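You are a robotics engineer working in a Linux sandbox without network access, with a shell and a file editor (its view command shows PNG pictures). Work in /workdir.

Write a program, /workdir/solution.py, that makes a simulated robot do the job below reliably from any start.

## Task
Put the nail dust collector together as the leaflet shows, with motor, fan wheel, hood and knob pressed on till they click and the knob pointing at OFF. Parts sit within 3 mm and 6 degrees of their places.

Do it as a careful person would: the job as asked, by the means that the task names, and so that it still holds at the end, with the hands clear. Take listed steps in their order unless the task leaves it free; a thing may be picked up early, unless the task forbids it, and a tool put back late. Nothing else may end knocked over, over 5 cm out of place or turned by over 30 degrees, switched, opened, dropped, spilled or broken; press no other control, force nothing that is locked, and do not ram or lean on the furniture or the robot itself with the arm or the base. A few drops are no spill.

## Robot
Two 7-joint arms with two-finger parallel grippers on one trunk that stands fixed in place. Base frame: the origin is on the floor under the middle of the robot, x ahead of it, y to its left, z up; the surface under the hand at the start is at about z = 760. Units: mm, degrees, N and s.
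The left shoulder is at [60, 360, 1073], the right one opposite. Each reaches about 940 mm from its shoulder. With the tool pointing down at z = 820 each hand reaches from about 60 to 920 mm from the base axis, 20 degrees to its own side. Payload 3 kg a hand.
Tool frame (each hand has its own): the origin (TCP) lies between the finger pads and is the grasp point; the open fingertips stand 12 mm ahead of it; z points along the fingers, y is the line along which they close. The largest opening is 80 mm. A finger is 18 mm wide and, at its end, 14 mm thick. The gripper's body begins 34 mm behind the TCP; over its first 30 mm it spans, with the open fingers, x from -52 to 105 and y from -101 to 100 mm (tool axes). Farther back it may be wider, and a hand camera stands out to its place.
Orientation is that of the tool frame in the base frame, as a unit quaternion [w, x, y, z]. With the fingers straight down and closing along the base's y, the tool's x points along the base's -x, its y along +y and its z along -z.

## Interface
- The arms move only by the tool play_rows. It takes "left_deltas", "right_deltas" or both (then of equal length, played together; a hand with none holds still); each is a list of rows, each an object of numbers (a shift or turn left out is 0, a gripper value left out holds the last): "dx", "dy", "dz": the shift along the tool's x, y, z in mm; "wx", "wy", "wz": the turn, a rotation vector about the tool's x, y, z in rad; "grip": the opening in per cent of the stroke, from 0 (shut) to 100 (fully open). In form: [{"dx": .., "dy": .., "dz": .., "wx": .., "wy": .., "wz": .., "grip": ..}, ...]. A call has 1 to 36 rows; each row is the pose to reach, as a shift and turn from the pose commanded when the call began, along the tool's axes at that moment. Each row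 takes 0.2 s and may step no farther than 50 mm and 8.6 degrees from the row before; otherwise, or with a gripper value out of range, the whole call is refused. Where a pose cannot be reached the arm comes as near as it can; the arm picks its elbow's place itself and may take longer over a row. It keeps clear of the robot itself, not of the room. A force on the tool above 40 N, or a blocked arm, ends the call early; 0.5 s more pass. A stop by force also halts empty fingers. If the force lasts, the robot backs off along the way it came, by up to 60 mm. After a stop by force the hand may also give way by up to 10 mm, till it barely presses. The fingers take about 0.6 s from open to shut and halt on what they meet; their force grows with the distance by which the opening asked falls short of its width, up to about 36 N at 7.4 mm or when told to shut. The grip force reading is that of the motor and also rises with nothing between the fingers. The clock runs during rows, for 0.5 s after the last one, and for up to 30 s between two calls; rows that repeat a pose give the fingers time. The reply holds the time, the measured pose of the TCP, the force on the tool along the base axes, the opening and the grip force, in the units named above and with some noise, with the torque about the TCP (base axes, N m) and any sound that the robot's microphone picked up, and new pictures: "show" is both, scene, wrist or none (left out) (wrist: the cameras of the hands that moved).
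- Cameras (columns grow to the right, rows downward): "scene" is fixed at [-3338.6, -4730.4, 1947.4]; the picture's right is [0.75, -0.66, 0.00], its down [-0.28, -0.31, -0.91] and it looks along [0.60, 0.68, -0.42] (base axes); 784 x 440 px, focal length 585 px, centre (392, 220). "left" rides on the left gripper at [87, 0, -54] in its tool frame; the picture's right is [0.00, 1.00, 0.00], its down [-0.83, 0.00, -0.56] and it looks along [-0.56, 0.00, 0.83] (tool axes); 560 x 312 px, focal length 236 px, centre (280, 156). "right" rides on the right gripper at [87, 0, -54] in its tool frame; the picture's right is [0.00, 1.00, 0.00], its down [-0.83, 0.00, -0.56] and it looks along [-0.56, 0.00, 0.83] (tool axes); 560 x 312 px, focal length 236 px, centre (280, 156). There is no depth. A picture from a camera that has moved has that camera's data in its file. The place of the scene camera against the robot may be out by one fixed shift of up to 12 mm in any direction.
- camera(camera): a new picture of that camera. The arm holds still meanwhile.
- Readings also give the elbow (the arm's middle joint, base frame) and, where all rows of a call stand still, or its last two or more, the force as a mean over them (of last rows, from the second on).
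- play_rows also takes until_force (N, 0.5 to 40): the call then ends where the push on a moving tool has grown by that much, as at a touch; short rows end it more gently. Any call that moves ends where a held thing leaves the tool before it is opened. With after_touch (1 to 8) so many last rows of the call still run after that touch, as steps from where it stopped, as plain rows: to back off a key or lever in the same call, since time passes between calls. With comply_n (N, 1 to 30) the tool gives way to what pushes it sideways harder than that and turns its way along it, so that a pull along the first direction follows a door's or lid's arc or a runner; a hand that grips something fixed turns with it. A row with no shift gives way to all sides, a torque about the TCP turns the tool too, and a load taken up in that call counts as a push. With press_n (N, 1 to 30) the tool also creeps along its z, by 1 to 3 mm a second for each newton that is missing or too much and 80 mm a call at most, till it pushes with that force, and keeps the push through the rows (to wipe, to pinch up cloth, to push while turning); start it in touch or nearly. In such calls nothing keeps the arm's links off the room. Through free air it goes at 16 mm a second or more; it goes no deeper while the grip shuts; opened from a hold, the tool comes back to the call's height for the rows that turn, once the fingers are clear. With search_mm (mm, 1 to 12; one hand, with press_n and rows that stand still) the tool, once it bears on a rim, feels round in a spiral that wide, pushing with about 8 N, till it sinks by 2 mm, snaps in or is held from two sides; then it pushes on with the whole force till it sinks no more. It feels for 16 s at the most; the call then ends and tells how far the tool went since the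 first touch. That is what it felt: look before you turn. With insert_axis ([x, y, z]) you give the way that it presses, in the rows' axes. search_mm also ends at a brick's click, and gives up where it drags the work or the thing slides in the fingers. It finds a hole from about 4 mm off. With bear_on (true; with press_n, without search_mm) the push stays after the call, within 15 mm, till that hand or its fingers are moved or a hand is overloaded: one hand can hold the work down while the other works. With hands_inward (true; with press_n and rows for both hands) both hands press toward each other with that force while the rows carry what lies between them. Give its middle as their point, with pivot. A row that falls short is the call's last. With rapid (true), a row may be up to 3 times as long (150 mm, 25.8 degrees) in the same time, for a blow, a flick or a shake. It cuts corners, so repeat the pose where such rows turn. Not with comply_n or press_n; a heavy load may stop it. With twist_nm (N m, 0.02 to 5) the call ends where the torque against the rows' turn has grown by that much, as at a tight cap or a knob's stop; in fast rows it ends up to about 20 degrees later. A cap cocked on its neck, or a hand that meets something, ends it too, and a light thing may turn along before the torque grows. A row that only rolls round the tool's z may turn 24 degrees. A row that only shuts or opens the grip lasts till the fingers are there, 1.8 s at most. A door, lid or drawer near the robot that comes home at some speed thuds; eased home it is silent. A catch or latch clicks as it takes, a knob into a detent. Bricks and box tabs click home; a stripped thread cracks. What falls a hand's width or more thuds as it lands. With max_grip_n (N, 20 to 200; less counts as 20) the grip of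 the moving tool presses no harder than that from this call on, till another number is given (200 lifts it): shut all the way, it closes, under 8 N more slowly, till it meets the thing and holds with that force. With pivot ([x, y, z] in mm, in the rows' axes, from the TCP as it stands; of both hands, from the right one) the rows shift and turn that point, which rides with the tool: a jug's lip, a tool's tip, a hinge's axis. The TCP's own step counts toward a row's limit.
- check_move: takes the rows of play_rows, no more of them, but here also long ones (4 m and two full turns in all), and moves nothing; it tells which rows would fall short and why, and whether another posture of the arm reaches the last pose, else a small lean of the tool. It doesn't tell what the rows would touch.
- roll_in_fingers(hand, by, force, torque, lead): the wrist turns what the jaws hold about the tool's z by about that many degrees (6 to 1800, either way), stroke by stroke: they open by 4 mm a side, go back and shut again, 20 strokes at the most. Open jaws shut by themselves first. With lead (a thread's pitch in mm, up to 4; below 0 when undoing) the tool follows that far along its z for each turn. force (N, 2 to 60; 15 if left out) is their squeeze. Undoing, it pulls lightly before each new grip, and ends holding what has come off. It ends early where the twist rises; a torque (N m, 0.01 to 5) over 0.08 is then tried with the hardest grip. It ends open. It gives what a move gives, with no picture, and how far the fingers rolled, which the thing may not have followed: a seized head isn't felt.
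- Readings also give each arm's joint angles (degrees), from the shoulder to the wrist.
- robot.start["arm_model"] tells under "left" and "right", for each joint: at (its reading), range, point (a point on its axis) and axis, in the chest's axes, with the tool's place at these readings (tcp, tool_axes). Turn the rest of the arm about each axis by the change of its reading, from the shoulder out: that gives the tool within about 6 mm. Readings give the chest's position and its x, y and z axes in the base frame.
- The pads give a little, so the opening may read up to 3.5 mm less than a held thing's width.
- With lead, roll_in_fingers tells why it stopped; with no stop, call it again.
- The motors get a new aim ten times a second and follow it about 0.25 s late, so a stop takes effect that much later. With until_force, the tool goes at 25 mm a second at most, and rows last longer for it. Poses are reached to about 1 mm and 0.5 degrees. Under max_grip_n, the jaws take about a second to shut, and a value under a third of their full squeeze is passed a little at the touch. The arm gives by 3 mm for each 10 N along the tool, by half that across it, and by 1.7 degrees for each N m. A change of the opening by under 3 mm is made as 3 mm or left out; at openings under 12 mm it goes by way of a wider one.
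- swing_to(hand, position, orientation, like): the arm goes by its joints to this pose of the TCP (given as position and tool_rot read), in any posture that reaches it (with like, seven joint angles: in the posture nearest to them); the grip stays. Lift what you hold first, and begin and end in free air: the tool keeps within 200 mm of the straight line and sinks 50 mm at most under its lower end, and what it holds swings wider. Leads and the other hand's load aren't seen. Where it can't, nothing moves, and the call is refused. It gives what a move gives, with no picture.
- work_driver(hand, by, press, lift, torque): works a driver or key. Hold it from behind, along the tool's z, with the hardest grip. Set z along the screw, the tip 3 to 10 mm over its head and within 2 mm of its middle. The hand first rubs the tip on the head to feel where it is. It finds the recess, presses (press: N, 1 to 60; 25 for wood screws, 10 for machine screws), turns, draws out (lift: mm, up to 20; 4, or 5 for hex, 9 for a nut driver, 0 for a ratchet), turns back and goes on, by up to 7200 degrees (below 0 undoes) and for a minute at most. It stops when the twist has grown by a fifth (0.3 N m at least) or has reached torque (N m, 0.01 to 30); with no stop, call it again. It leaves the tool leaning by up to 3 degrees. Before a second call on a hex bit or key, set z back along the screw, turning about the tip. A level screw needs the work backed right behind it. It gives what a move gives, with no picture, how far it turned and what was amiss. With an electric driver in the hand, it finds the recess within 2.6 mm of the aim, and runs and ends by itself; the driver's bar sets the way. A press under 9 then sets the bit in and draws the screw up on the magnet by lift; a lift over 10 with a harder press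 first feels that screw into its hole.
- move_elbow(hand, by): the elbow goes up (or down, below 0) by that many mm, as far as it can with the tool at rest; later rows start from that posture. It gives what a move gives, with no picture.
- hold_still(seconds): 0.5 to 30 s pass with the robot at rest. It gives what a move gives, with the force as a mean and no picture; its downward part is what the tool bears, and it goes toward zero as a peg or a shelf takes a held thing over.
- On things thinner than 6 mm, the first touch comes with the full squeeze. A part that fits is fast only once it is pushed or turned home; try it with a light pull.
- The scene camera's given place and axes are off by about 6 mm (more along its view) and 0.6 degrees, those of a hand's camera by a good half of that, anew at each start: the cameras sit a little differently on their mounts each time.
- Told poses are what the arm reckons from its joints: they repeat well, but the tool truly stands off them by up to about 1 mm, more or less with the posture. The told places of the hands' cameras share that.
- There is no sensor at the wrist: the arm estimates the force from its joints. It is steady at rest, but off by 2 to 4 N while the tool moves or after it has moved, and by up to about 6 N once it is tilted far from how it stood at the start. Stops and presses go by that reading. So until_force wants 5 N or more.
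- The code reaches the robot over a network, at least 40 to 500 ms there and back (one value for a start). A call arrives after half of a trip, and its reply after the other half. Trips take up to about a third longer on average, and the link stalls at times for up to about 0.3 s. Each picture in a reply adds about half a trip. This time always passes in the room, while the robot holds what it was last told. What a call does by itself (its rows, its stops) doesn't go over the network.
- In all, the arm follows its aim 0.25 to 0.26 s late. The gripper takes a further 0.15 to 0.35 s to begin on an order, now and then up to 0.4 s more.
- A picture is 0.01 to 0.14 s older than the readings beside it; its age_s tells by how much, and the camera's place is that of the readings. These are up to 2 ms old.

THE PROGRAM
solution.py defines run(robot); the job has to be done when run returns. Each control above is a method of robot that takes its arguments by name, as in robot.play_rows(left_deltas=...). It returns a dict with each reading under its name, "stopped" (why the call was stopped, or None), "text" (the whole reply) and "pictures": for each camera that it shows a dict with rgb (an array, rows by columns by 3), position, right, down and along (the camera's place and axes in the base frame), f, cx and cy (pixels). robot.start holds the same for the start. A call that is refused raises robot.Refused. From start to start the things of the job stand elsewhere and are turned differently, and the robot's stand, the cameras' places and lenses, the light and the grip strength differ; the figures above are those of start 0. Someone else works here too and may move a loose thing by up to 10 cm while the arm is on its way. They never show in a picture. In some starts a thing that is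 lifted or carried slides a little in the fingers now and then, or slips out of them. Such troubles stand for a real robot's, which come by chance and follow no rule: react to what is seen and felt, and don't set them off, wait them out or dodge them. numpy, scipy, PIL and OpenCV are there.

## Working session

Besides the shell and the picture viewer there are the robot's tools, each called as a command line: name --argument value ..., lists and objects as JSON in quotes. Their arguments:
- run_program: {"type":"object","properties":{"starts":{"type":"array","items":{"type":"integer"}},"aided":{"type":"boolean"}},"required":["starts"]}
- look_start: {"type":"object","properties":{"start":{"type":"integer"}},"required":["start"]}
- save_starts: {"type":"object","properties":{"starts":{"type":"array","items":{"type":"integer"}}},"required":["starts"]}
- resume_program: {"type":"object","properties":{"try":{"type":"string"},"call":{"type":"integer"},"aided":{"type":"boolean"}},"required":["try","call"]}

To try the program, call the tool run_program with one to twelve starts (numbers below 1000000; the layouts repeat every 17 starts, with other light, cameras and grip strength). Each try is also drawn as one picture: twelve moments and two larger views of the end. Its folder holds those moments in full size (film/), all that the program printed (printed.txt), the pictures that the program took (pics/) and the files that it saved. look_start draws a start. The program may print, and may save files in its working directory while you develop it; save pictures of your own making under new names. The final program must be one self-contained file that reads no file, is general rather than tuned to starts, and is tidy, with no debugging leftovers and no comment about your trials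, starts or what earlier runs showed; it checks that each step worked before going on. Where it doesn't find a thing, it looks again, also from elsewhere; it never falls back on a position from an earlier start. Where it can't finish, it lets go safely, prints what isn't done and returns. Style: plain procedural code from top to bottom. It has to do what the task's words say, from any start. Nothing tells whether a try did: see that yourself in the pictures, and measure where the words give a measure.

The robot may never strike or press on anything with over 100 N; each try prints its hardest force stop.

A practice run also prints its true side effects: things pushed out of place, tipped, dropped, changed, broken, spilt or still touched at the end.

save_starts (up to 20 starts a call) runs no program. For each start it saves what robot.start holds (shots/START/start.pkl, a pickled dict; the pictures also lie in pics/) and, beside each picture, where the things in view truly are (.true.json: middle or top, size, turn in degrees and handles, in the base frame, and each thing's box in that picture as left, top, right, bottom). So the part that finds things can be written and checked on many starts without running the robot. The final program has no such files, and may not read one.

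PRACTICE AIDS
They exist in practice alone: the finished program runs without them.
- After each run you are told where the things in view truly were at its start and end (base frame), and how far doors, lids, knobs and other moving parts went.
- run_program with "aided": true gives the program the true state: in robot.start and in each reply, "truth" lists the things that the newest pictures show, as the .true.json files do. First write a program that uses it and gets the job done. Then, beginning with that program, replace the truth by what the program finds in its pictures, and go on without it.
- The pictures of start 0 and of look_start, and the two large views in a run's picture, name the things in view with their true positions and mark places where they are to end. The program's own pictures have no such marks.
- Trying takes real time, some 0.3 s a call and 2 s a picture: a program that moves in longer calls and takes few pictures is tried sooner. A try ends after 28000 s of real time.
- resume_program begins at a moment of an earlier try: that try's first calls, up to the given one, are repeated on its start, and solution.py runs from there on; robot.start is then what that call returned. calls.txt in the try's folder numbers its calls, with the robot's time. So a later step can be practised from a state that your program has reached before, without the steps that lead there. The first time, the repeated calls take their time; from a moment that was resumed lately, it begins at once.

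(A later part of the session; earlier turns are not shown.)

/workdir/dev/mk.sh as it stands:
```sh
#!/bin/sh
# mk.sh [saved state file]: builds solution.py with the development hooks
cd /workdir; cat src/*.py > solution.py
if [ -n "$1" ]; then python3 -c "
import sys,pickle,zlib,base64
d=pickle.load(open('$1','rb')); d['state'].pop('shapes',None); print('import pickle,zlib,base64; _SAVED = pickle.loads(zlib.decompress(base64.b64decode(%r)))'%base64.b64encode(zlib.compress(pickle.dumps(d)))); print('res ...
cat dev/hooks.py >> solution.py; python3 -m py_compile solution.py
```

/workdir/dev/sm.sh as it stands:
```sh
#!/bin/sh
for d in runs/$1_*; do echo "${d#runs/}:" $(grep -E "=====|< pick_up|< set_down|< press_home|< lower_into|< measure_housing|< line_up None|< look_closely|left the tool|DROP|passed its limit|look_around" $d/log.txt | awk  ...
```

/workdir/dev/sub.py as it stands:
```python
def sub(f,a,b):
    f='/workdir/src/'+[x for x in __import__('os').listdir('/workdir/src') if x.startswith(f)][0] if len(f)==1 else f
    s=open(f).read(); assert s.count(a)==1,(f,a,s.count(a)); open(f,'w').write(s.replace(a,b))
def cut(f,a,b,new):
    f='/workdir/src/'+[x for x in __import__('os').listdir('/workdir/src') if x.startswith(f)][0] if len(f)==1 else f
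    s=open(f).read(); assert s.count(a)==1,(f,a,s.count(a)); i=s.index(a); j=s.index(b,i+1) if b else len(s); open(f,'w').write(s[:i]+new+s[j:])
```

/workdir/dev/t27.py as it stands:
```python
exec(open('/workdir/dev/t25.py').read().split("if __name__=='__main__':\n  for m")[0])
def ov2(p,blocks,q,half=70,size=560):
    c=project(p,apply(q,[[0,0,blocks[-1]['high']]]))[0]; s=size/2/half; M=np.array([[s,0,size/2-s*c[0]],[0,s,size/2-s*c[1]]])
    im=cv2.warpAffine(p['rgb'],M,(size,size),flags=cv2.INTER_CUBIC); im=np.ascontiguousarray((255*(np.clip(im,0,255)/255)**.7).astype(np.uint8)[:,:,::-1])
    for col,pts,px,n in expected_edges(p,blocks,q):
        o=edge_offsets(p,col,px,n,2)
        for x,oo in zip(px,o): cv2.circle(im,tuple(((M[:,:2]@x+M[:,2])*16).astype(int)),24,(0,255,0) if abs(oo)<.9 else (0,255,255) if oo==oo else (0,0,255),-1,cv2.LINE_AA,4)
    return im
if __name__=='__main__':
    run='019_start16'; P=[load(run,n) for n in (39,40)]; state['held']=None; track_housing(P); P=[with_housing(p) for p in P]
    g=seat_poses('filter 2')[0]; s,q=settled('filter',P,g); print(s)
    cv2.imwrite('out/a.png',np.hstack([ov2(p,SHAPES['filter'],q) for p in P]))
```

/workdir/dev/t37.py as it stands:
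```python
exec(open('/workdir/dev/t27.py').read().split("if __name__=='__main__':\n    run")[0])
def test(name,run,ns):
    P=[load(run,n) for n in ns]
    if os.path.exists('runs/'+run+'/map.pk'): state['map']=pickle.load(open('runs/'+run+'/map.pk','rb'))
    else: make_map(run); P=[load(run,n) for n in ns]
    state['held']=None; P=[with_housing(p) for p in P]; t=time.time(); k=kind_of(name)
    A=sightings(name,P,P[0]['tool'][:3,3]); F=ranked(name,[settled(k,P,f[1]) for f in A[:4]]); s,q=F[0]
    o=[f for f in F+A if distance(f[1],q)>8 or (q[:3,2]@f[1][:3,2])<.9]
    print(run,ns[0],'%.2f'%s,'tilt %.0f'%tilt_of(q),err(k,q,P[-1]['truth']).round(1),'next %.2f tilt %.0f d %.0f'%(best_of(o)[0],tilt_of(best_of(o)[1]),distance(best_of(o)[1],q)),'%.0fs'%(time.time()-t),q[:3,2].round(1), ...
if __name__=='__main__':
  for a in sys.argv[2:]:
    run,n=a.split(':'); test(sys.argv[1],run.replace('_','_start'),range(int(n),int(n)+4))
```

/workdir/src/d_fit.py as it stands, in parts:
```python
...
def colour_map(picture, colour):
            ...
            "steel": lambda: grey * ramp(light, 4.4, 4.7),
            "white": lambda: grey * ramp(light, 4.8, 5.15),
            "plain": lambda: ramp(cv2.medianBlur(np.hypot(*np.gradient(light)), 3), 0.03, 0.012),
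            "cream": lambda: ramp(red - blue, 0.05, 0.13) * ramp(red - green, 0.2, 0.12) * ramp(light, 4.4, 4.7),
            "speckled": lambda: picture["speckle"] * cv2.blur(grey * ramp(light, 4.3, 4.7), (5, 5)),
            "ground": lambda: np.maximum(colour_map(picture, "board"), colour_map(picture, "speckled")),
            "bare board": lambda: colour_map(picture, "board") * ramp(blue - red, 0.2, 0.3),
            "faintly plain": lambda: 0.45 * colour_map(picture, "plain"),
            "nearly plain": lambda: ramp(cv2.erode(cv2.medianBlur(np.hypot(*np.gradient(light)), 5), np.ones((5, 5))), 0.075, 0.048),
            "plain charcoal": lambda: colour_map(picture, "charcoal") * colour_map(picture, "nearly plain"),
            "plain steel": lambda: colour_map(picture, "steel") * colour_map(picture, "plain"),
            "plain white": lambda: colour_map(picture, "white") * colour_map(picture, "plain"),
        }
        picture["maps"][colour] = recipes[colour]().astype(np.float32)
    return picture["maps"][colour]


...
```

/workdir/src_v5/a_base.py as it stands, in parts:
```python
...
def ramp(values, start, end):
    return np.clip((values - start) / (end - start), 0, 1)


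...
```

View /workdir/out/a.png

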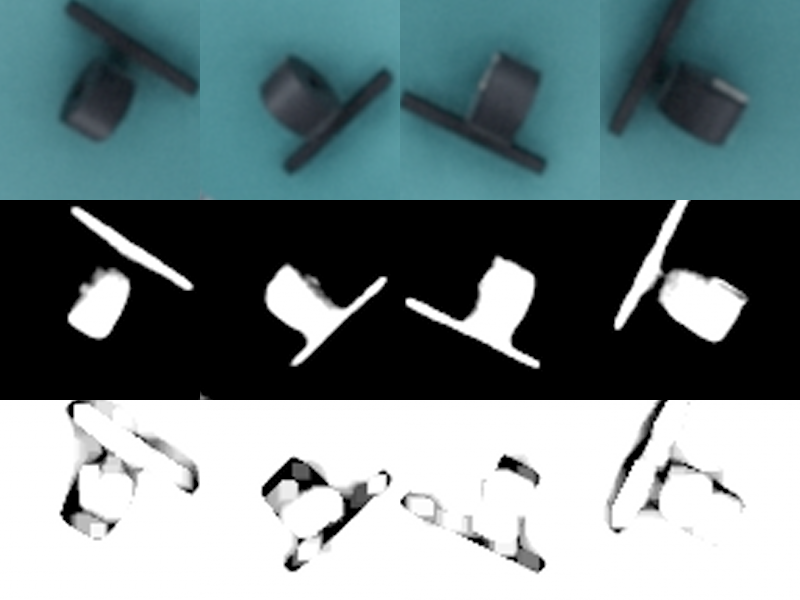

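```bash
cd /workdir && python3 - <<'EOF'
exec(open('dev/sub.py').read())
sub('d', '''            "nearly plain": lambda: ramp(cv2.erode(cv2.medianBlur(np.hypot(*np.gradient(light)), 5), np.ones((5, 5))), 0.075, 0.048),
''', '''            "nearly plain": lambda: ramp(cv2.erode(cv2.medianBlur(np.hypot(*np.gradient(light)), 5), np.ones((11, 11))), 0.06, 0.04),
''')
EOF
(python3 dev/t37.py knob 034_10:63 034_10:85 034_10:117 034_3:83 034_3:89 > out/k1.txt 2>&1 &) ; python3 dev/t37.py knob 034_8:90 027_6:86 027_9:68 034_4:55; sleep 22; cat out/k1.txt
```

```text
034_start8 90 0.67 tilt 90 [-0.4 -0.9 -0.5 99.2] next 0.35 tilt 88 d 15 15s [ 1.  0. -0.] [1.  1.  0.8 1. ]
027_start6 86 0.32 tilt 6 [-0.8  1.3 -0.7 26.5] next 0.30 tilt 0 d 9 19s [0.1 0.  1. ] [0.  0.6 0.  1. ]
027_start9 68 0.92 tilt 179 [ 1.1  0.2 -0.7 -2.5] next 0.63 tilt 149 d 4 14s [ 0.  0. -1.] [1.  1.  1.  0.9]
034_start4 55 1.48 tilt 0 [ 1.1  0.7  0.2 -0.1] next 0.35 tilt 106 d 13 15s [-0.  0.  1.] [1. 1. 1. 1.]
034_start10 63 0.68 tilt 0 [ 0.2  0.4  0.2 -0.4] next 0.34 tilt 99 d 14 17s [ 0. -0.  1.] [1. 1. 1. 1.]
034_start10 85 0.86 tilt 90 [ 0.1 -0.   0.2  9.8] next 0.47 tilt 163 d 10 14s [ 1.  0. -0.] [0.9 0.8 1.  0.8]
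034_start10 117 0.92 tilt 90 [-0.1 -0.2  0.7 28.4] next 0.43 tilt 167 d 7 14s [-0.5 -0.9 -0. ] [0.9 1.  1.  1. ]
034_start3 83 0.56 tilt 94 [ -0.1  -0.9  -1.6 -72.4] next 0.44 tilt 175 d 12 19s [-0.6 -0.8 -0.1] [0.8 1.  0.  0.8]
034_start3 89 0.59 tilt 91 [ -0.5  -0.8  -1.3 -97.3] next 0.43 tilt 30 d 8 20s [-0.8 -0.6 -0. ] [0.8 0.7 0.8 1. ]
```

```bash
cd /workdir && cp -r src src_v6 && cat dev/hooks.py; df -h /workdir | tail -1; du -sh runs; free -m
```

```text
# ======== development hooks
import pickle, json, time, functools, traceback
np.set_printoptions(suppress=True, precision=2, linewidth=220)
_LOG = open('log.txt', 'w'); _N = [0, 0]; _TR = {}; _DEPTH = [0]
_NM = {'housing': ('dust collector h', (21.5, 0, 38)), 'motor': ('fan motor', (0, 0, 17)), 'wheel': ('fan wheel', (0, 0, 10.5)), 'guard': ('fan guard', (0, 0, 7.5)), 'filter': ('filter', (0, 0, 11)), 'hood': ('grille', (0, 0, 17.5)), 'knob': ('speed', (0, 0, 8.2)), 'leaflet': ('dust collector l', (-210, 0, 132.5))}
def _show(P): return np.r_[P[:3, 3], lean_of(P if P[2, 2] > 0 else P @ FINGERS_DOWN), yaw_of(P if P[2, 2] > 0 else P @ FINGERS_DOWN)].round(1).tolist()
def _fmt(x):
    if isinstance(x, np.ndarray): return str(_show(x)) if x.shape == (4, 4) else (str(x.round(2).tolist()) if x.size < 10 else f'<{x.shape}>')
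    if isinstance(x, dict): return f"pic{x['n']}" if 'n' in x and 'rgb' in x else '{' + ', '.join(f'{k}:{_fmt(v)}' for k, v in x.items() if k != 'style') + '}' if len(x) < 8 and 'rings' not in x else '{..}'
    if isinstance(x, (list, tuple)): return '(' + ', '.join(map(_fmt, x)) + ')' if len(x) < 8 else f'<{len(x)}>'
    if isinstance(x, float): return '%.2f' % x
    return str(x)
def _log(*a): print('  ' * _DEPTH[0] + ' '.join(_fmt(x) for x in a), file=_LOG, flush=True)
def _err(name, pose):
    kind = kind_of(name); c = apply(pose, _NM[kind][1]); ts = [t for t in _TR.get('all', []) if t['name'].startswith(_NM[kind][0])]
    if not ts: return None
    t = min(ts, key=lambda t: np.linalg.norm(c - t['centre'])); per = SYMMETRY[kind] or 1e-3
    return np.r_[c - t['centre'], (yaw_of(pose) - t['yaw'] + per / 2) % per - per / 2].round(1)
class _Robot:
    def __init__(self, robot): self.r = robot; self.start = robot.start; self.Refused = robot.Refused
    def __getattr__(self, what):
        def call(**kw):
            _N[0] += 1
            r = getattr(self.r, what)(**kw)
            if r.get('truth'):
                names = {t['name'] for t in r['truth']}
                _TR['all'] = [t for t in _TR.get('all', []) if t['name'] not in names] + r['truth']
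            if what != 'camera':
                h = kw.get('hand') or ('left' if 'left_deltas' in kw else 'right'); rows = kw.get(h + '_deltas', [])
                _log(f"#{_N[0]} t={r['clock']} {what[:5]} {h[0]} n={len(rows)}", *(f'{k}={v}' for k, v in kw.items() if 'deltas' not in k), 'p', r[h + '_position'], 'F', r[h + '_wrist_force'], 'w', r[h + '_width'],
                     *(['HEARD', r.get('heard'), r['text'].split('heard')[1][:40].replace('\n', '|')] if 'heard' in r['text'] else []), *(['STOP', r['stopped']] if r['stopped'] else []),
                     *[l for l in r['text'].split('\n') if ('short' in l or 'slid' in l or 'sank' in l) and 'stopped' not in l])
            return r
        return call
def _wrap(name, after=None):
    f = globals()[name]
    def g(*a, **k):
        _log('>', name, *a, *(f'{x}={_fmt(y)}' for x, y in k.items())); _DEPTH[0] += 1; t = time.process_time()
        try: r = f(*a, **k)
        finally: _DEPTH[0] -= 1
        _log('<', name, r, *(after(r, *a) if after else ()), '%.1fs' % (time.process_time() - t)); return r
    globals()[name] = g
_take = take_picture
def _state(): return {k: v for k, v in state.items() if k not in ('robot', 'readings')}
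def take_picture(hand):
    p = _take(hand); _N[1] += 1; p['n'] = _N[1]
    q = {k: p[k] for k in ('hand', 'told', 'told_f', 'centre', 'tool', 'opening', 'n')}; q['rgb'] = p['rgb'].astype(np.uint8); q['state'] = {k: v for k, v in _state().items() if k != 'map'}; q['truth'] = _TR.get('all')
    pickle.dump(q, open('p%03d.pkl' % _N[1], 'wb')); _log(f'#{_N[0]} pic{_N[1]}', hand, p['tool'], 'q', reading(hand, 'joint angles').round()); return p
_fit = fit_pose; _QUIET = [0]
def fit_pose(blocks, pictures, guess, slack, axes=None):
    r = _fit(blocks, pictures, guess, slack, axes)
    if not _QUIET[0]: _log('fit', pictures, 'moved', np.r_[r[0][:3, 3] - guess[:3, 3], rotation_vector(r[0] @ inverse(guess))].round(1), r[1])
    return r
_match = match
def match(*a, **k):
    _QUIET[0] += 1
    try: return _match(*a, **k)
    finally: _QUIET[0] -= 1
def _pose_note(name): return (state['poses'][name], 'ERR', _err(name, state['poses'][name])) if name in state['poses'] else ()
_held_pose = held_pose
def held_pose(*a, **k):
    _QUIET[0] += 1
    try: r = _held_pose(*a, **k)
    finally: _QUIET[0] -= 1
    _log('held moved', np.r_[r[:3, 3] - a[0]['pose'][:3, 3], rotation_vector(r @ inverse(a[0]['pose']))].round(1)); return r
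def _held_note(hand): return ('ERR', _err(state['held']['name'], part_pose(hand))) if state['held'] else ()
_AFTER = {'sight': lambda r, n, *a: _pose_note(n), 'measure': lambda r, h, n: _pose_note(n), 'look_at_held': lambda r, h: _held_note(h),
          'calibrate': lambda r, h, *a: (state['mount'].get(h), state['desk']), 'line_up': lambda r, h, *a: _pose_note('housing'),
          'lower_into_seat': lambda r, h, *a: (inverse(state['poses']['housing']) @ part_pose(h),) if state['held'] else ()}
for _n in ('sight look_around calibrate measure settled free_spots plan_move pick_up look_at_held set_down line_up push lower_into_seat press_home is_seated let_go move_part look_closely track_housing measure_housing order_filters drag_clear').split():
    if _n in globals(): _wrap(_n, _AFTER.get(_n))
_install = install; _DONE = []
def install(name):
    if '_SAVED' in globals() and name in _SAVED['done']:
        state['poses'][name] = np.eye(4); _DONE.append(name); return
    pickle.dump({'state': _state(), 'call': _N[0], 'done': list(_DONE)}, open('before_%s.pk' % name.replace(' ', ''), 'wb'))
    _log('=====', name, 'after call', _N[0]); _install(name); _DONE.append(name)
    if globals().get('_STOP_AFTER') == name: raise RuntimeError('dev stop')
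_order = order_filters
def order_filters():
    if '_SAVED' in globals() and any(n.startswith('filter') for n in _SAVED['done']):
        return sorted(['filter 1', 'filter 2'], key=lambda n: n not in _SAVED['done'])
    return _order()
_survey = survey
def survey():
    if '_SAVED' not in globals():
        _survey(); pickle.dump({k: v for k, v in state['map'].items() if k != 'grid'} | {'grid': state['map']['grid'].astype(np.float32)}, open('map.pk', 'wb')); return
    state.update({k: v for k, v in _SAVED['state'].items() if k != 'shapes'}); _N[0] = _SAVED['call']
    state['readings'].update(state['robot'].hold_still(seconds=0.5))
_run = run
def run(robot):
    try: _run(_Robot(robot))
    except Exception: _log(traceback.format_exc()); print(traceback.format_exc()[-600:])
    print('calls', _N, 'cpu %.0f' % time.process_time())
/dev/vda        252G   12G   70G  15% /
9.8G	runs
               total        used        free      shared  buff/cache   available
Mem:            3984         354        3203          13         677        3630
Swap:              0           0           0
```

```bash
cd /workdir && cat src/*.py > out/all.py && python3 - <<'EOF'
import ast,collections,re
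s=open('/workdir/out/all.py').read(); t=ast.parse(s)
names=collections.Counter(n.id for n in ast.walk(t) if isinstance(n,ast.Name) and isinstance(n.ctx,ast.Load))
for n in t.body:
    if isinstance(n,ast.FunctionDef):
        if not names[n.name]: print('unused def',n.name)
        loads={x.id for x in ast.walk(n) if isinstance(x,ast.Name) and isinstance(x.ctx,ast.Load)}
        stores={x.id for x in ast.walk(n) if isinstance(x,ast.Name) and isinstance(x.ctx,ast.Store)}|{a.arg for a in n.args.args}
        for v in stores-loads-{'_'}: print('unused local',n.name,v)
    if isinstance(n,ast.Assign):
        for tg in n.targets:
            if not names[tg.id]: print('unused const',tg.id)
for c in re.findall(r'^            "([a-z ]+)": lambda',s,re.M):
    if s.count('"%s"'%c)<2: print('unused colour',c)
L=s.split('\n'); print(len(L), collections.Counter(min(len(l)//10*10,140) for l in L if len(l)>110))
for i,l in enumerate(L):
    if l.startswith('# ----'): print(i,repr(L[i-3][:20]),repr(L[i-2]),repr(L[i-1]))
EOF
python3 -m pyflakes out/all.py 2>&1 | head; python3 -m pycodestyle --version 2>&1 | head -1
```

```text
unused def run
1724 Counter({110: 70, 120: 49, 130: 11})
52 'state = {}' '' ''
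120 '    return np.linalg' '' ''
287 '        state["worki' '' ''
494 '    return values[:7' '' ''
839 '    return best_firs' '' ''
956 'GUIDE_FORCE = 15.0' '' ''
1258 '    raise RuntimeErr' '' ''
1430 '    return sorted(na' '' ''
python3.13: No module named pyflakes
python3.13: No module named pycodestyle
```

```bash
cd /workdir && sh dev/mk.sh && tail -3 solution.py
```

```text
    try: _run(_Robot(robot))
    except Exception: _log(traceback.format_exc()); print(traceback.format_exc()[-600:])
    print('calls', _N, 'cpu %.0f' % time.process_time())
```

run_program --starts '[1700,1701,1702,1703,1704,1705,1706,1707]'

```text
start 1700: the program ran to its end; ended at 618 s after 258 calls; force stops 0; side effects: none; picture: runs/035_start1700/film.png
truly, at the start (base frame, mm): dust collector housing middle [699.0, -30.0, 792.0], turned 13.0 degrees; fan guard middle [741.0, 343.0, 774.0], turned -174.0 degrees; filter cassette middle [644.0, -396.0, 771.0], turned 0.0 degrees; filter cassette middle [756.0, -399.0, 771.0], turned 65.0 degrees; fan motor middle [638.0, 168.0, 777.0], turned -94.0 degrees; fan wheel middle [732.0, 157.0, 771.0], turned 131.0 degrees; grille hood middle [729.0, -236.0, 778.0], turned 0.0 degrees; speed knob middle [642.0, 243.0, 768.0], turned -4.0 degrees; teal parts board middle [705.0, 259.0, 761.0], turned -94.0 degrees; blue parts board middle [687.0, -308.0, 757.0], turned -90.0 degrees
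truly, at the end (base frame, mm): dust collector housing middle [699.0, -31.0, 792.0], turned 13.0 degrees; fan guard middle [678.0, -36.0, 816.0], turned -168.0 degrees; filter cassette middle [644.0, -43.0, 822.0], turned 12.0 degrees; filter cassette middle [712.0, -29.0, 822.0], turned -167.0 degrees; grille hood middle [678.0, -36.0, 838.0], turned 13.0 degrees; speed knob middle [775.0, -30.0, 829.0], turned 14.0 degrees
truly, parts that move: acetone pump slides from 0 (shut) to 8 (open) mm: -0 at the start, -0 to -0 on the way, -0 at the end
Fitted the motor.
Fitted the wheel.
Fitted the guard.
Fitted the filter 2.
Fitted the filter 1.
Fitted the hood.
Fitted the knob.
calls [258, 58] cpu 83

start 1701: the program ran to its end; ended at 475 s after 232 calls; force stops 0; side effects: none; picture: runs/035_start1701/film.png
truly, at the start (base frame, mm): dust collector housing middle [603.0, 247.0, 797.0], turned -64.0 degrees; fan guard middle [554.0, 617.0, 778.0], turned -71.0 degrees; filter cassette middle [696.0, -115.0, 776.0], turned 27.0 degrees; filter cassette middle [771.0, -109.0, 776.0], turned 16.0 degrees; fan motor middle [567.0, 394.0, 782.0], turned -127.0 degrees; fan wheel middle [646.0, 444.0, 776.0], turned -76.0 degrees; grille hood middle [742.0, 37.0, 783.0], turned 17.0 degrees; speed knob middle [577.0, 519.0, 774.0], turned -167.0 degrees; blue parts board middle [705.0, -36.0, 762.0], turned -74.0 degrees; cotton pad middle [927.0, -73.0, 763.0], its own corners [[887.0, -60.0, 762.0], [909.0, -105.0, 762.0], [966.0, -87.0, 762.0], [945.0, -41.0, 762.0]], 100% lying open; cotton pad middle [910.0, -6.0, 763.0], its own corners [[873.0, 14.0, 762.0], [886.0, -34.0, 762.0], [947.0, -26.0, 762.0], [933.0, 22.0, 762.0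]], 100% lying open; instrument tray middle [967.0, -215.0, 774.0], turned -76.0 degrees; teal parts board middle [588.0, 510.0, 766.0], turned -76.0 degrees; acetone pump middle [1045.0, -31.0, 854.0], slid to -0.0 (shut 0.0, open 8.0); gel brush middle [816.0, 190.0, 764.0], turned -78.0 degrees; acetone dispenser middle [1045.0, -31.0, 800.0], turned -76.0 degrees
truly, at the end (base frame, mm): dust collector housing middle [602.0, 247.0, 797.0], turned -64.0 degrees; fan guard middle [593.0, 266.0, 821.0], turned -65.0 degrees; filter cassette middle [578.0, 298.0, 827.0], turned 116.0 degrees; filter cassette middle [607.0, 235.0, 827.0], turned -64.0 degrees; grille hood middle [593.0, 267.0, 843.0], turned -64.0 degrees; speed knob middle [620.0, 173.0, 834.0], turned -64.0 degrees
truly, parts that move: acetone pump slides from 0 (shut) to 8 (open) mm: -0 at the start, -0 to -0 on the way, -0 at the end
Fitted the motor.
Fitted the wheel.
Fitted the guard.
Fitted the filter 1.
Fitted the filter 2.
Fitted the hood.
Fitted the knob.
calls [232, 52] cpu 66

start 1702: the program ran to its end; ended at 540 s after 225 calls; force stops 0; side effects: none; picture: runs/035_start1702/film.png
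truly, at the start (base frame, mm): dust collector housing middle [622.0, -164.0, 789.0], turned 161.0 degrees; fan guard middle [727.0, 197.0, 771.0], turned -11.0 degrees; filter cassette middle [477.0, -398.0, 768.0], turned -148.0 degrees; filter cassette middle [627.0, -491.0, 768.0], turned 1.0 degrees; fan motor middle [609.0, -14.0, 771.0], turned 12.0 degrees; fan wheel middle [720.0, 32.0, 767.0], turned -23.0 degrees; grille hood middle [640.0, -339.0, 775.0], turned -24.0 degrees; speed knob middle [617.0, 171.0, 765.0], turned 7.0 degrees; blue parts board middle [553.0, -395.0, 754.0], turned -103.0 degrees; cotton pad middle [713.0, -544.0, 754.0], its own corners [[683.0, -513.0, 754.0], [682.0, -564.0, 754.0], [742.0, -574.0, 754.0], [743.0, -523.0, 754.0]], 100% lying open; cotton pad middle [728.0, -476.0, 755.0], its own corners [[704.0, -442.0, 754.0], [694.0, -490.0, 754.0], [752.0, -511.0, 754.0], [762.0, -461.0, 754.0]], 100% lying open; instrument tray middle [684.0, -688.0, 766.0], turned -103.0 degrees; teal parts board middle [672.0, 131.0, 757.0], turned -100.0 degrees; acetone pump middle [837.0, -560.0, 846.0], slid to -0.0 (shut 0.0, open 8.0); gel brush middle [734.0, -259.0, 757.0], turned -105.0 degrees
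truly, at the end (base frame, mm): dust collector housing middle [622.0, -164.0, 789.0], turned 161.0 degrees; fan guard middle [642.0, -172.0, 812.0], turned -19.0 degrees; filter cassette middle [610.0, -160.0, 819.0], turned 160.0 degrees; filter cassette middle [675.0, -182.0, 819.0], turned -20.0 degrees; fan wheel middle [643.0, -171.0, 792.0], turned -29.0 degrees; grille hood middle [643.0, -171.0, 834.0], turned 161.0 degrees; speed knob middle [557.0, -124.0, 825.0], turned 161.0 degrees; blue parts board middle [553.0, -395.0, 754.0], turned -103.0 degrees
truly, parts that move: acetone pump slides from 0 (shut) to 8 (open) mm: -0 at the start, -0 to -0 on the way, -0 at the end; pink curing lamp thirty second button slides from 0 (shut) to 3 (open) mm: -0 at the start, -0 to -0 on the way, -0 at the end; pink curing lamp sixty second button slides from 0 (shut) to 3 (open) mm: -0 at the start, -0 to -0 on the way, -0 at the end
Fitted the motor.
Fitted the wheel.
Fitted the guard.
Fitted the filter 1.
Fitted the filter 2.
Fitted the hood.
Fitted the knob.
calls [225, 50] cpu 64

start 1703: the program ran to its end; ended at 672 s after 281 calls; force stops 0; side effects: none; picture: runs/035_start1703/film.png
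truly, at the start (base frame, mm): dust collector housing middle [665.0, 269.0, 796.0], turned -169.0 degrees; fan guard middle [580.0, 587.0, 776.0], turned 85.0 degrees; filter cassette middle [714.0, -141.0, 775.0], turned -16.0 degrees; filter cassette middle [822.0, -109.0, 775.0], turned 13.0 degrees; fan motor middle [597.0, 374.0, 781.0], turned 29.0 degrees; fan wheel middle [684.0, 427.0, 774.0], turned -75.0 degrees; grille hood middle [811.0, 102.0, 780.0], turned -63.0 degrees; speed knob middle [570.0, 457.0, 772.0], turned 15.0 degrees; teal parts board middle [625.0, 492.0, 764.0], turned -75.0 degrees
truly, at the end (base frame, mm): dust collector housing middle [720.0, 265.0, 796.0], turned -168.0 degrees; fan guard middle [741.0, 270.0, 819.0], turned 11.0 degrees; filter cassette middle [707.0, 263.0, 826.0], turned 11.0 degrees; filter cassette middle [775.0, 276.0, 826.0], turned 12.0 degrees; grille hood middle [741.0, 270.0, 841.0], turned -168.0 degrees; speed knob middle [643.0, 266.0, 832.0], turned -169.0 degrees; teal parts board middle [625.0, 492.0, 764.0], turned -75.0 degrees
truly, parts that move: acetone pump slides from 0 (shut) to 8 (open) mm: -0 at the start, -0 to -0 on the way, -0 at the end
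Fitted the motor.
Fitted the wheel.
Fitted the guard.
Fitted the filter 1.
Fitted the filter 2.
Fitted the hood.
Fitted the knob.
calls [281, 63] cpu 108

start 1704: the program ran to its end; ended at 353 s after 120 calls; force stops 0; side effects: none; picture: runs/035_start1704/film.png
truly, at the start (base frame, mm): dust collector housing middle [668.0, -307.0, 791.0], turned -121.0 degrees; fan guard middle [836.0, -40.0, 773.0], turned -121.0 degrees; filter cassette middle [407.0, -573.0, 770.0], turned -113.0 degrees; filter cassette middle [531.0, -670.0, 770.0], turned 74.0 degrees; fan motor middle [697.0, -109.0, 776.0], turned 163.0 degrees; fan wheel middle [796.0, -165.0, 769.0], turned -18.0 degrees; grille hood middle [514.0, -482.0, 776.0], turned -7.0 degrees; speed knob middle [740.0, -24.0, 767.0], turned 170.0 degrees; blue parts board middle [510.0, -559.0, 756.0], turned -125.0 degrees; cotton pad middle [645.0, -672.0, 756.0], its own corners [[633.0, -631.0, 755.0], [609.0, -675.0, 755.0], [657.0, -712.0, 756.0], [681.0, -668.0, 756.0]], 100% lying open; gel brush middle [716.0, -466.0, 757.0], turned -123.0 degrees; teal parts board middle [780.0, -78.0, 759.0], turned -121.0 degrees; cotton pad middle [610.0, -731.0, 756.0], its own corners [[591.0, -693.0, 755.0], [574.0, -741.0, 755.0], [629.0, -769.0, 755.0], [645.0, -721.0, 755.0]], 100% lying open; gel brush middle [746.0, -483.0, 757.0], turned -120.0 degrees; gel brush middle [775.0, -501.0, 757.0], turned -121.0 degrees
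truly, at the end (base frame, mm): dust collector housing middle [668.0, -307.0, 791.0], turned -121.0 degrees; fan guard middle [836.0, -40.0, 773.0], turned -121.0 degrees; filter cassette middle [407.0, -573.0, 770.0], turned -113.0 degrees; filter cassette middle [531.0, -670.0, 770.0], turned 74.0 degrees; fan motor middle [680.0, -289.0, 778.0], turned 164.0 degrees; fan wheel middle [680.0, -289.0, 793.0], turned -18.0 degrees; grille hood middle [514.0, -482.0, 776.0], turned -7.0 degrees; speed knob middle [740.0, -24.0, 767.0], turned 170.0 degrees; blue parts board middle [510.0, -559.0, 756.0], turned -125.0 degrees
truly, parts that move: acetone pump slides from 0 (shut) to 8 (open) mm: -0 at the start, -0 to -0 on the way, -0 at the end
Fitted the motor.
Fitted the wheel.
Stopped: the guard is out of reach. Not fitted: guard, filter 1, filter 2, hood, knob.
calls [120, 37] cpu 101

start 1705: the program ran to its end; ended at 667 s after 285 calls; force stops 0; side effects: none; picture: runs/035_start1705/film.png
truly, at the start (base frame, mm): dust collector housing middle [756.0, -81.0, 797.0], turned -102.0 degrees; fan guard middle [799.0, 287.0, 773.0], turned 70.0 degrees; filter cassette middle [605.0, -428.0, 776.0], turned -99.0 degrees; filter cassette middle [702.0, -454.0, 776.0], turned -16.0 degrees; fan motor middle [747.0, 95.0, 782.0], turned -104.0 degrees; fan wheel middle [844.0, 108.0, 776.0], turned 127.0 degrees; grille hood middle [695.0, -287.0, 783.0], turned 113.0 degrees; speed knob middle [763.0, 168.0, 774.0], turned -14.0 degrees; teal parts board middle [828.0, 172.0, 766.0], turned -104.0 degrees; blue parts board middle [685.0, -358.0, 762.0], turned -106.0 degrees
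truly, at the end (base frame, mm): dust collector housing middle [757.0, -80.0, 797.0], turned -102.0 degrees; fan guard middle [762.0, -58.0, 821.0], turned -102.0 degrees; filter cassette middle [754.0, -92.0, 827.0], turned -101.0 degrees; grille hood middle [761.0, -59.0, 843.0], turned -102.0 degrees; speed knob middle [726.0, -150.0, 834.0], turned -102.0 degrees
truly, parts that move: acetone pump slides from 0 (shut) to 8 (open) mm: -0 at the start, -0 to -0 on the way, -0 at the end
Fitted the motor.
Fitted the wheel.
Fitted the guard.
Fitted the filter 1.
Fitted the filter 2.
Fitted the hood.
Fitted the knob.
calls [285, 62] cpu 90

start 1706: the program ran to its end; ended at 475 s after 228 calls; force stops 0; side effects: none; picture: runs/035_start1706/film.png
truly, at the start (base frame, mm): dust collector housing middle [668.0, 15.0, 802.0], turned -93.0 degrees; fan guard middle [714.0, 369.0, 784.0], turned 92.0 degrees; filter cassette middle [534.0, -345.0, 781.0], turned -96.0 degrees; filter cassette middle [634.0, -351.0, 781.0], turned -9.0 degrees; fan motor middle [626.0, 191.0, 787.0], turned 13.0 degrees; fan wheel middle [708.0, 201.0, 780.0], turned -95.0 degrees; grille hood middle [689.0, -215.0, 787.0], turned -86.0 degrees; speed knob middle [626.0, 249.0, 778.0], turned 90.0 degrees; blue parts board middle [606.0, -257.0, 767.0], turned -99.0 degrees; teal parts board middle [675.0, 282.0, 770.0], turned -95.0 degrees; cotton pad middle [779.0, -379.0, 767.0], its own corners [[746.0, -352.0, 766.0], [751.0, -402.0, 766.0], [812.0, -405.0, 766.0], [807.0, -355.0, 766.0]], 100% lying open; cotton pad middle [787.0, -310.0, 767.0], its own corners [[759.0, -279.0, 766.0], [755.0, -328.0, 766.0], [814.0, -342.0, 767.0], [819.0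, -292.0, 767.0]], 100% lying open; acetone pump middle [905.0, -382.0, 859.0], slid to -0.0 (shut 0.0, open 8.0); instrument tray middle [767.0, -526.0, 779.0], turned -97.0 degrees
truly, at the end (base frame, mm): dust collector housing middle [668.0, 15.0, 802.0], turned -93.0 degrees; fan guard middle [669.0, 36.0, 825.0], turned 87.0 degrees; filter cassette middle [671.0, 70.0, 832.0], turned -93.0 degrees; filter cassette middle [666.0, 3.0, 832.0], turned -93.0 degrees; grille hood middle [669.0, 36.0, 847.0], turned -93.0 degrees; speed knob middle [648.0, -59.0, 838.0], turned -93.0 degrees
truly, parts that move: acetone pump slides from 0 (shut) to 8 (open) mm: -0 at the start, -0 to -0 on the way, -0 at the end; pink curing lamp ten second button slides from 0 (shut) to 3 (open) mm: -0 at the start, -0 to -0 on the way, -0 at the end; pink curing lamp thirty second button slides from 0 (shut) to 3 (open) mm: -0 at the start, -0 to -0 on the way, -0 at the end
Fitted the motor.
Fitted the wheel.
Fitted the guard.
Fitted the filter 1.
Fitted the filter 2.
Fitted the hood.
Fitted the knob.
calls [228, 49] cpu 65

start 1707: the program ran to its end; ended at 594 s after 236 calls; force stops 0; side effects: none; picture: runs/035_start1707/film.png
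truly, at the start (base frame, mm): dust collector housing middle [664.0, 124.0, 791.0], turned 170.0 degrees; fan guard middle [776.0, 423.0, 768.0], turned 89.0 degrees; filter cassette middle [587.0, -213.0, 770.0], turned -155.0 degrees; filter cassette middle [733.0, -213.0, 770.0], turned -141.0 degrees; fan motor middle [624.0, 251.0, 776.0], turned 169.0 degrees; fan wheel middle [722.0, 296.0, 770.0], turned -91.0 degrees; grille hood middle [658.0, -61.0, 777.0], turned 150.0 degrees; speed knob middle [645.0, 366.0, 767.0], turned -84.0 degrees; teal parts board middle [683.0, 374.0, 760.0], turned -91.0 degrees; blue parts board middle [657.0, -134.0, 756.0], turned -91.0 degrees; practice nail middle [864.0, 242.0, 764.0], turned -94.0 degrees; practice nail middle [867.0, 326.0, 764.0], turned -88.0 degrees; practice nail middle [870.0, 411.0, 764.0], turned -89.0 degrees
truly, at the end (base frame, mm): dust collector housing middle [664.0, 124.0, 791.0], turned 170.0 degrees; fan guard middle [685.0, 121.0, 815.0], turned -9.0 degrees; filter cassette middle [719.0, 115.0, 821.0], turned 170.0 degrees; filter cassette middle [651.0, 127.0, 821.0], turned 170.0 degrees; grille hood middle [685.0, 121.0, 837.0], turned 170.0 degrees; speed knob middle [593.0, 153.0, 827.0], turned 170.0 degrees
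truly, parts that move: pink curing lamp ten second button slides from 0 (shut) to 3 (open) mm: -0 at the start, -0 to -0 on the way, -0 at the end; pink curing lamp thirty second button slides from 0 (shut) to 3 (open) mm: -0 at the start, -0 to -0 on the way, -0 at the end; pink curing lamp sixty second button slides from 0 (shut) to 3 (open) mm: -0 at the start, -0 to -0 on the way, -0 at the end
Fitted the motor.
Fitted the wheel.
Fitted the guard.
Fitted the filter 1.
Fitted the filter 2.
Fitted the hood.
Fitted the knob.
calls [236, 52] cpu 85
```

```bash
cd /workdir && sh dev/sm.sh 035; sed -n '/===== guard/,$p' runs/035_start1704/log.txt | cut -c1-260 | head -70; grep -n "leaflet" runs/035_start1704/log.txt | cut -c1-220; ls runs | grep -E "start(4|21|38|55|72|89|106|123)$"
```

```text
035_start1700: | motor: .60 pick_! .67 p l| wheel: .90 p l| guard: .73 p l .62| filter: .83 p l .71| filter: .81 p SLIP line_! .83 p l .89| hood: .77 p l P| knob: .97 p l
035_start1701: | motor: .61 p l| wheel: .91 p l| guard: .73 p l .71| filter: .85 p lower! l .91| filter: .84 p l .82| hood: .85 p l P| knob: .94 p l
035_start1702: | motor: .78 p l| wheel: .91 p l| guard: .54 p l .68| filter: .89 p l .79| filter: .86 p l .81| hood: .86 p l P| knob: .98 p l
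035_start1703: | motor: .70 p l| wheel: .89 p l| guard: .68 p l .65| filter: .81 p set_d! .83 p lower! l .63| filter: .83 p l .89| hood: .84 SLIP pick_! .85 p l P| knob: .97 p l
035_start1704: | motor: .78 p l| wheel: .85 p l| guard: .36 .70 .66
035_start1705: | motor: .64 p l| wheel: .92 p SLIP line_! .88 p l| guard: .74 p lower! l .59| filter: .86 p l .69| filter: .89 p l .88| hood: .90 p l P| knob: .97 SLIP pick_! .98 p l
035_start1706: | motor: .77 p l| wheel: .92 p l| guard: .52 p l .72| filter: .93 p l .70| filter: .92 p l .95| hood: .91 p l P| knob: .98 p l
035_start1707: | motor: .68 p l| wheel: .91 p l| guard: .72 p l .66| filter: .78 p l .66| filter: .81 p l .78| hood: .88 p l P| knob: .99 p l
===== guard after call 87
> plan_move guard
< plan_move {cost:10.75, risk:7.92, hand:right, grip:[-1.0, 18.7, 20.2, -18.0, -5.1, 90.8], spot:None} 0.2s
> measure right guard
  > look_closely right guard [836.5, -39.5, 764.9, 0.5, 0.3, 59.2] False
    #88 t=223.8 play_ r n=11 p (798.70, -87.40, 892.10) F (0.60, -0.70, 0.50) w 28.40
    #89 t=225.5 play_ r n=3 p (798.70, -87.40, 892.20) F (0.60, -0.60, 0.50) w 79.90
    #90 pic24 right [798.7, -87.4, 892.2, -0.1, 0.1, 100.4] q [7.0, 62.0, 26.0, 52.0, -25.0, 70.0, -71.0]
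    #91 t=230.3 play_ r n=18 p (799.40, -87.40, 892.20) F (1.00, 0.20, 0.40) w 79.90
    #92 pic25 right [799.4, -87.4, 892.2, 0.1, -0.1, 0.1] q [14.0, 59.0, 11.0, 53.0, -10.0, 68.0, 24.0]
    > settled guard (pic24, pic25) [836.5, -39.5, 764.9, 0.5, 0.3, 59.2]
    < settled (0.87, [835.7, -38.7, 766.7, -0.0, 0.0, 59.1]) 0.2s
    > settled guard (pic24, pic25) [838.5, -50.6, 760.7, 0.1, 4.6, 150.8]
    < settled (0.41, [838.5, -50.7, 760.8, -0.1, 4.5, 150.8]) 0.1s
    #93 t=235.0 play_ r n=14 p (795.60, -88.00, 942.60) F (0.40, 0.90, 0.30) w 79.90
    #94 pic26 right [795.6, -88.0, 942.6, -0.0, 0.2, -74.8] q [19.0, 55.0, 2.0, 53.0, -2.0, 72.0, 96.0]
    #95 t=243.4 play_ r n=36 p (796.70, -88.10, 941.30) F (0.90, -0.90, -0.40) w 79.90
    #96 t=245.6 play_ r n=7 p (796.10, -88.50, 942.60) F (0.50, -1.50, 0.20) w 79.90
    #97 t=247.2 move_ r n=0 hand=right by=200 p (796.40, -88.30, 943.10) F (0.00, 0.40, 0.40) w 79.90
    #98 pic27 right [796.4, -88.3, 943.1, 0.1, -0.1, -164.7] q [13.0, 55.0, 13.0, 53.0, -11.0, 73.0, -171.0]
    > settled guard (pic24, pic25, pic26, pic27) [838.5, -50.7, 760.8, -0.1, 4.5, 150.8]
    < settled (0.34, [839.1, -50.9, 761.1, 0.6, 5.0, 150.6]) 0.3s
    > settled guard (pic24, pic25, pic26, pic27) [835.7, -38.7, 766.7, -0.0, 0.0, 59.1]
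    < settled (0.83, [835.9, -38.7, 766.7, -0.0, 0.0, 59.1]) 0.4s
    > settled guard (pic24, pic25, pic26, pic27) [836.7, -39.3, 763.5, -3.7, -1.5, -121.5]
    < settled (0.83, [835.9, -38.7, 766.7, -0.0, 0.0, -120.9]) 0.4s
    > settled guard (pic24, pic25, pic26, pic27) [840.3, -39.0, 762.2, 2.9, 0.3, -119.7]
    < settled (0.83, [835.9, -38.7, 766.7, -0.0, 0.0, -120.9]) 0.4s
    > settled guard (pic24, pic25, pic26, pic27) [840.9, -38.7, 769.9, -10.2, 5.8, -120.3]
    < settled (0.83, [835.9, -38.7, 766.7, -0.0, 0.0, -120.9]) 0.4s
    > settled guard (pic24, pic25, pic26, pic27) [837.1, -37.3, 758.3, 5.5, -4.5, -121.7]
    < settled (0.83, [835.9, -38.7, 766.7, -0.0, 0.0, -120.9]) 0.4s
  < look_closely ((0.36, [835.9, -38.7, 766.7, -0.0, 0.0, -120.9]), (0.36, [835.9, -38.7, 766.7, -0.0, 0.0, -120.9]), (0.36, [835.9, -38.7, 766.7, -0.0, 0.0, -120.9]), (0.36, [835.9, -38.7, 766.7, -0.0, 0.0, -120.9]), (0.36, [835.9, -38.7, 766.7, -0.0, 0.0, 59
  #99 t=266.2 play_ r n=8 p (768.00, -99.30, 1082.10) F (0.80, -0.70, -0.20) w 79.90
  #100 pic28 right [768.0, -99.3, 1082.1, 0.2, 0.0, -175.2] q [13.0, 44.0, 14.0, 53.0, -9.0, 84.0, -161.0]
  #101 t=270.6 play_ r n=16 p (768.50, -99.40, 1081.90) F (-0.20, 0.50, -0.30) w 79.90
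  #102 pic29 right [768.5, -99.4, 1081.9, -0.1, 0.2, 94.3] q [19.0, 44.0, 2.0, 52.0, -1.0, 85.0, -74.0]
  #103 t=275.1 play_ r n=17 p (767.80, -98.30, 1082.80) F (1.00, -1.20, 0.60) w 79.90
  #104 pic30 right [767.8, -98.3, 1082.8, 0.1, -0.1, -0.3] q [27.0, 44.0, -13.0, 53.0, 9.0, 84.0, 17.0]
  #105 t=279.1 play_ r n=14 p (768.70, -98.80, 1081.50) F (0.40, 0.00, 0.50) w 79.90
  #106 pic31 right [768.7, -98.8, 1081.5, -0.3, 0.2, -75.3] q [32.0, 45.0, -23.0, 52.0, 16.0, 86.0, 90.0]
  > look_closely right guard [666.1, -308.8, 802.5, 2.6, 6.1, -121.5] False
    #107 t=296.3 play_ r n=13 p (666.60, -309.20, 942.00) F (-1.40, 0.40, 0.70) w 79.90
    #108 pic32 right [666.6, -309.2, 942.0, 0.1, -0.1, -30.3] q [27.0, 20.0, -24.0, 113.0, 11.0, 48.0, 28.0]
    #109 t=301.1 play_ r n=18 p (665.80, -308.30, 941.90) F (0.70, 0.10, -0.40) w 79.90
    #110 pic33 right [665.8, -308.3, 941.9, -0.2, -0.1, 70.0] q [15.0, 19.0, -10.0, 113.0, 4.0, 48.0, -68.0]
    > track_housing (pic32, pic33)
      fit (pic32, pic33) moved [0.5, 1.0, 0.4, 0.0, -0.0, -0.3] [0.91, 0.85]
    < track_housing True 0.0s
    > settled guard (pic32, pic33) [666.1, -308.8, 802.5, 2.6, 6.1, -121.5]
    < settled (0.10, [663.3, -302.9, 799.4, 1.4, 6.0, -120.2]) 0.1s
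    #111 t=306.1 play_ r n=17 p (666.10, -308.60, 941.90) F (0.20, 0.10, 1.30) w 79.90
    #112 pic34 right [666.1, -308.6, 941.9, -0.1, -0.1, 164.6] q [1.0, 19.0, 4.0, 113.0, -2.0, 48.0, -158.0]
    #113 t=314.5 play_ r n=36 p (666.40, -309.30, 942.30) F (0.00, -1.00, 1.20) w 79.90
    #114 t=316.6 play_ r n=7 p (666.20, -308.50, 942.70) F (0.60, -0.10, -0.30) w 79.90
    #115 pic35 right [666.2, -308.5, 942.7, -0.2, 0.3, -105.3] q [38.0, 23.0, -35.0, 113.0, 17.0, 50.0, 99.0]
    > settled guard (pic32, pic33, pic34, pic35) [663.3, -302.9, 799.4, 1.4, 6.0, -120.2]
    < settled (0.12, [664.9, -301.3, 794.0, 0.0, -0.0, -119.4]) 0.3s
    > settled guard (pic32, pic33, pic34, pic35) [849.9, -18.6, 762.8, -7.0, 3.4, 58.1]
    < settled (0.70, [847.4, -22.5, 763.4, -18.7, 10.4, 55.3]) 0.1s
    > settled guard (pic32, pic33, pic34, pic35) [835.8, -37.2, 778.8, 13.4, -4.5, 61.6]
    < settled (0.60, [836.7, -38.1, 780.4, 23.5, -8.4, 62.3]) 0.1s
    > settled guard (pic32, pic33, pic34, pic35) [835.8, -37.1, 778.8, 13.4, -4.3, 61.8]
    < settled (0.61, [835.8, -37.2, 778.9, 13.6, -4.3, 61.8]) 0.1s
    > settled guard (pic32, pic33, pic34, pic35) [836.1, -36.8, 778.4, 13.2, -4.6, 61.5]
    < settled (0.62, [836.8, -37.9, 780.2, 23.1, -9.2, 61.7]) 0.1s
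  < look_closely ((0.70, [847.4, -22.5, 763.4, -18.7, 10.4, 55.3]), (0.62, [836.8, -37.9, 780.2, 23.1, -9.2, 61.7]), (0.61, [835.8, -37.2, 778.9, 13.6, -4.3, 61.8]), (0.60, [836.7, -38.1, 780.4, 23.5, -8.4, 62.3]), (0.12, [664.9, -301.3, 794.0, 0.0, -0.0, -119
  > look_closely right guard [847.4, -22.5, 763.4, -18.7, 10.4, 55.3] False
    #116 t=338.6 play_ r n=19 p (796.20, -89.80, 941.50) F (0.20, -1.40, 0.90) w 79.90
    #117 pic36 right [796.2, -89.8, 941.5, -0.1, -0.0, 5.7] q [25.0, 55.0, -9.0, 53.0, 8.0, 72.0, 12.0]
58:> sight leaflet (pic15) [836.53, -39.48, 764.88] 300 least=0.30
008_start21
017_start4
021_start123
034_start4
```

```bash
cd /workdir && grep -E "=====|< line_up|sight housing|< sight|measure_housing|STOP" runs/035_start1703/log.txt | cut -c1-200 | head -60
```

```text
< sight True [679.7, 422.8, 763.7, -0.3, 2.3, -0.2] ERR None 0.2s
< sight True [808.3, 98.2, 762.8, -2.3, 1.5, -62.1] ERR None 2.3s
> sight housing <14> [743.99, 260.52, 763.25] 550
< sight True [686.1, 273.3, 758.2, 0.0, -0.0, -169.4] ERR None 12.9s
< sight True [597.7, 374.5, 763.9, -0.6, -0.7, 1.0] ERR None 2.7s
< sight True [683.8, 427.8, 764.0, -0.3, 0.7, 1.4] ERR None 0.4s
< sight True [580.1, 588.1, 768.7, -0.5, -6.0, 85.4] ERR None 6.8s
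< sight True [713.6, -141.7, 763.3, 0.5, 0.2, -15.5] ERR None 4.2s
< sight True [822.5, -109.6, 763.5, 0.2, 0.4, -166.8] ERR None 4.3s
< sight True [811.3, 102.2, 761.7, -2.3, 1.7, -62.5] ERR None 4.0s
< sight True [570.0, 457.6, 764.3, 0.4, 0.1, 15.3] ERR None 3.7s
< sight True [580.7, 694.3, 757.8, 0.0, -0.0, -74.8] ERR None 0.3s
===== motor after call 33
      > sight housing (pic19) [686.13, 273.28, 758.19] 260
      < sight True [742.9, 271.2, 757.8, -0.0, -0.0, -167.4] ERR None 0.5s
  < line_up [743.0, 271.4, 765.8, -0.0, 0.0, 42.7] [743.0, 271.4, 758.2, -0.0, 0.0, -167.3] ERR None 1.2s
    #53 t=148.8 play_ l n=8 until_force=6 p (743.00, 271.30, 802.30) F (-0.40, 0.30, 1.10) w 4.90 STOP stopped in row 8 (left hand): the force on the tool changed by as much as was asked; the commande
===== wheel after call 61
  < line_up [743.3, 271.3, 788.4, -0.0, 0.0, -2.4] [743.3, 271.3, 758.4, -0.0, 0.0, -167.4] ERR None 0.3s
    #79 t=200.4 play_ l n=11 until_force=6 p (743.60, 271.50, 816.80) F (-0.10, -0.30, 0.90) w 20.10 STOP stopped in row 10 (left hand): the force on the tool changed by as much as was asked; the comm
===== guard after call 88
  < line_up [743.2, 271.4, 811.9, -0.0, 0.0, 12.6] [743.2, 271.4, 758.3, -0.0, 0.0, -167.4] ERR None 0.6s
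===== filter 1 after call 117
    #135 t=336.5 play_ r n=13 until_force=6 p (772.40, -47.50, 786.70) F (-0.60, 2.10, 1.90) w 51.30 STOP stopped in row 11 (right hand): the force on the tool changed by as much as was asked; the com
  < line_up [777.9, 277.4, 822.2, -0.0, -0.0, 12.6] [744.7, 270.0, 758.1, -0.0, -0.0, -167.4] ERR None 0.3s
    #156 t=384.8 play_ l n=7 until_force=6 p (774.20, 295.20, 846.40) F (-0.80, 0.00, 0.10) w 51.30 STOP stopped in row 6 (left hand): the force on the tool changed by as much as was asked; the comman
  < line_up [777.8, 277.6, 822.2, -0.0, -0.0, 12.6] [744.7, 270.3, 758.1, -0.0, -0.0, -167.4] ERR None 0.3s
    #161 t=391.7 play_ l n=6 until_force=6 p (774.00, 295.60, 846.10) F (0.20, -1.20, -0.50) w 51.30 STOP stopped in row 6 (left hand): the force on the tool changed by as much as was asked; the comma
===== filter 2 after call 170
  < line_up [707.9, 262.1, 822.4, -0.0, -0.0, 11.8] [741.2, 269.1, 758.3, -0.0, -0.0, -168.2] ERR None 1.2s
===== hood after call 197
    #209 t=500.7 play_ l n=4 p (775.90, 85.00, 822.60) F (1.00, -0.20, -1.30) w 0.00 STOP stopped in row 4 (left hand): the held thing left the tool; the commanded pose is now the measured one
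  < line_up [741.3, 270.8, 824.2, -0.0, -0.0, -168.1] [741.3, 270.8, 758.2, -0.0, -0.0, -168.1] ERR None 0.3s
    #235 t=581.0 play_ l n=11 until_force=6 p (733.50, 309.50, 858.30) F (0.30, 0.10, 0.90) w 27.40 STOP stopped in row 10 (left hand): the force on the tool changed by as much as was asked; the comma
  #242 t=596.5 play_ l n=10 until_force=6 p (741.40, 270.90, 856.80) F (0.40, 0.40, -0.20) w 0.00 STOP stopped in row 8 (left hand): the force on the tool changed by as much as was asked; the commande
===== knob after call 249
  < line_up [643.9, 266.7, 824.2, -0.0, -0.0, -168.1] [741.1, 270.9, 758.2, -0.0, -0.0, -168.1] ERR None 0.2s
    #268 t=647.1 play_ l n=10 until_force=6 p (643.90, 266.80, 846.00) F (-0.50, 0.70, -0.60) w 26.60 STOP stopped in row 6 (left hand): the force on the tool changed by as much as was asked; the comm
```

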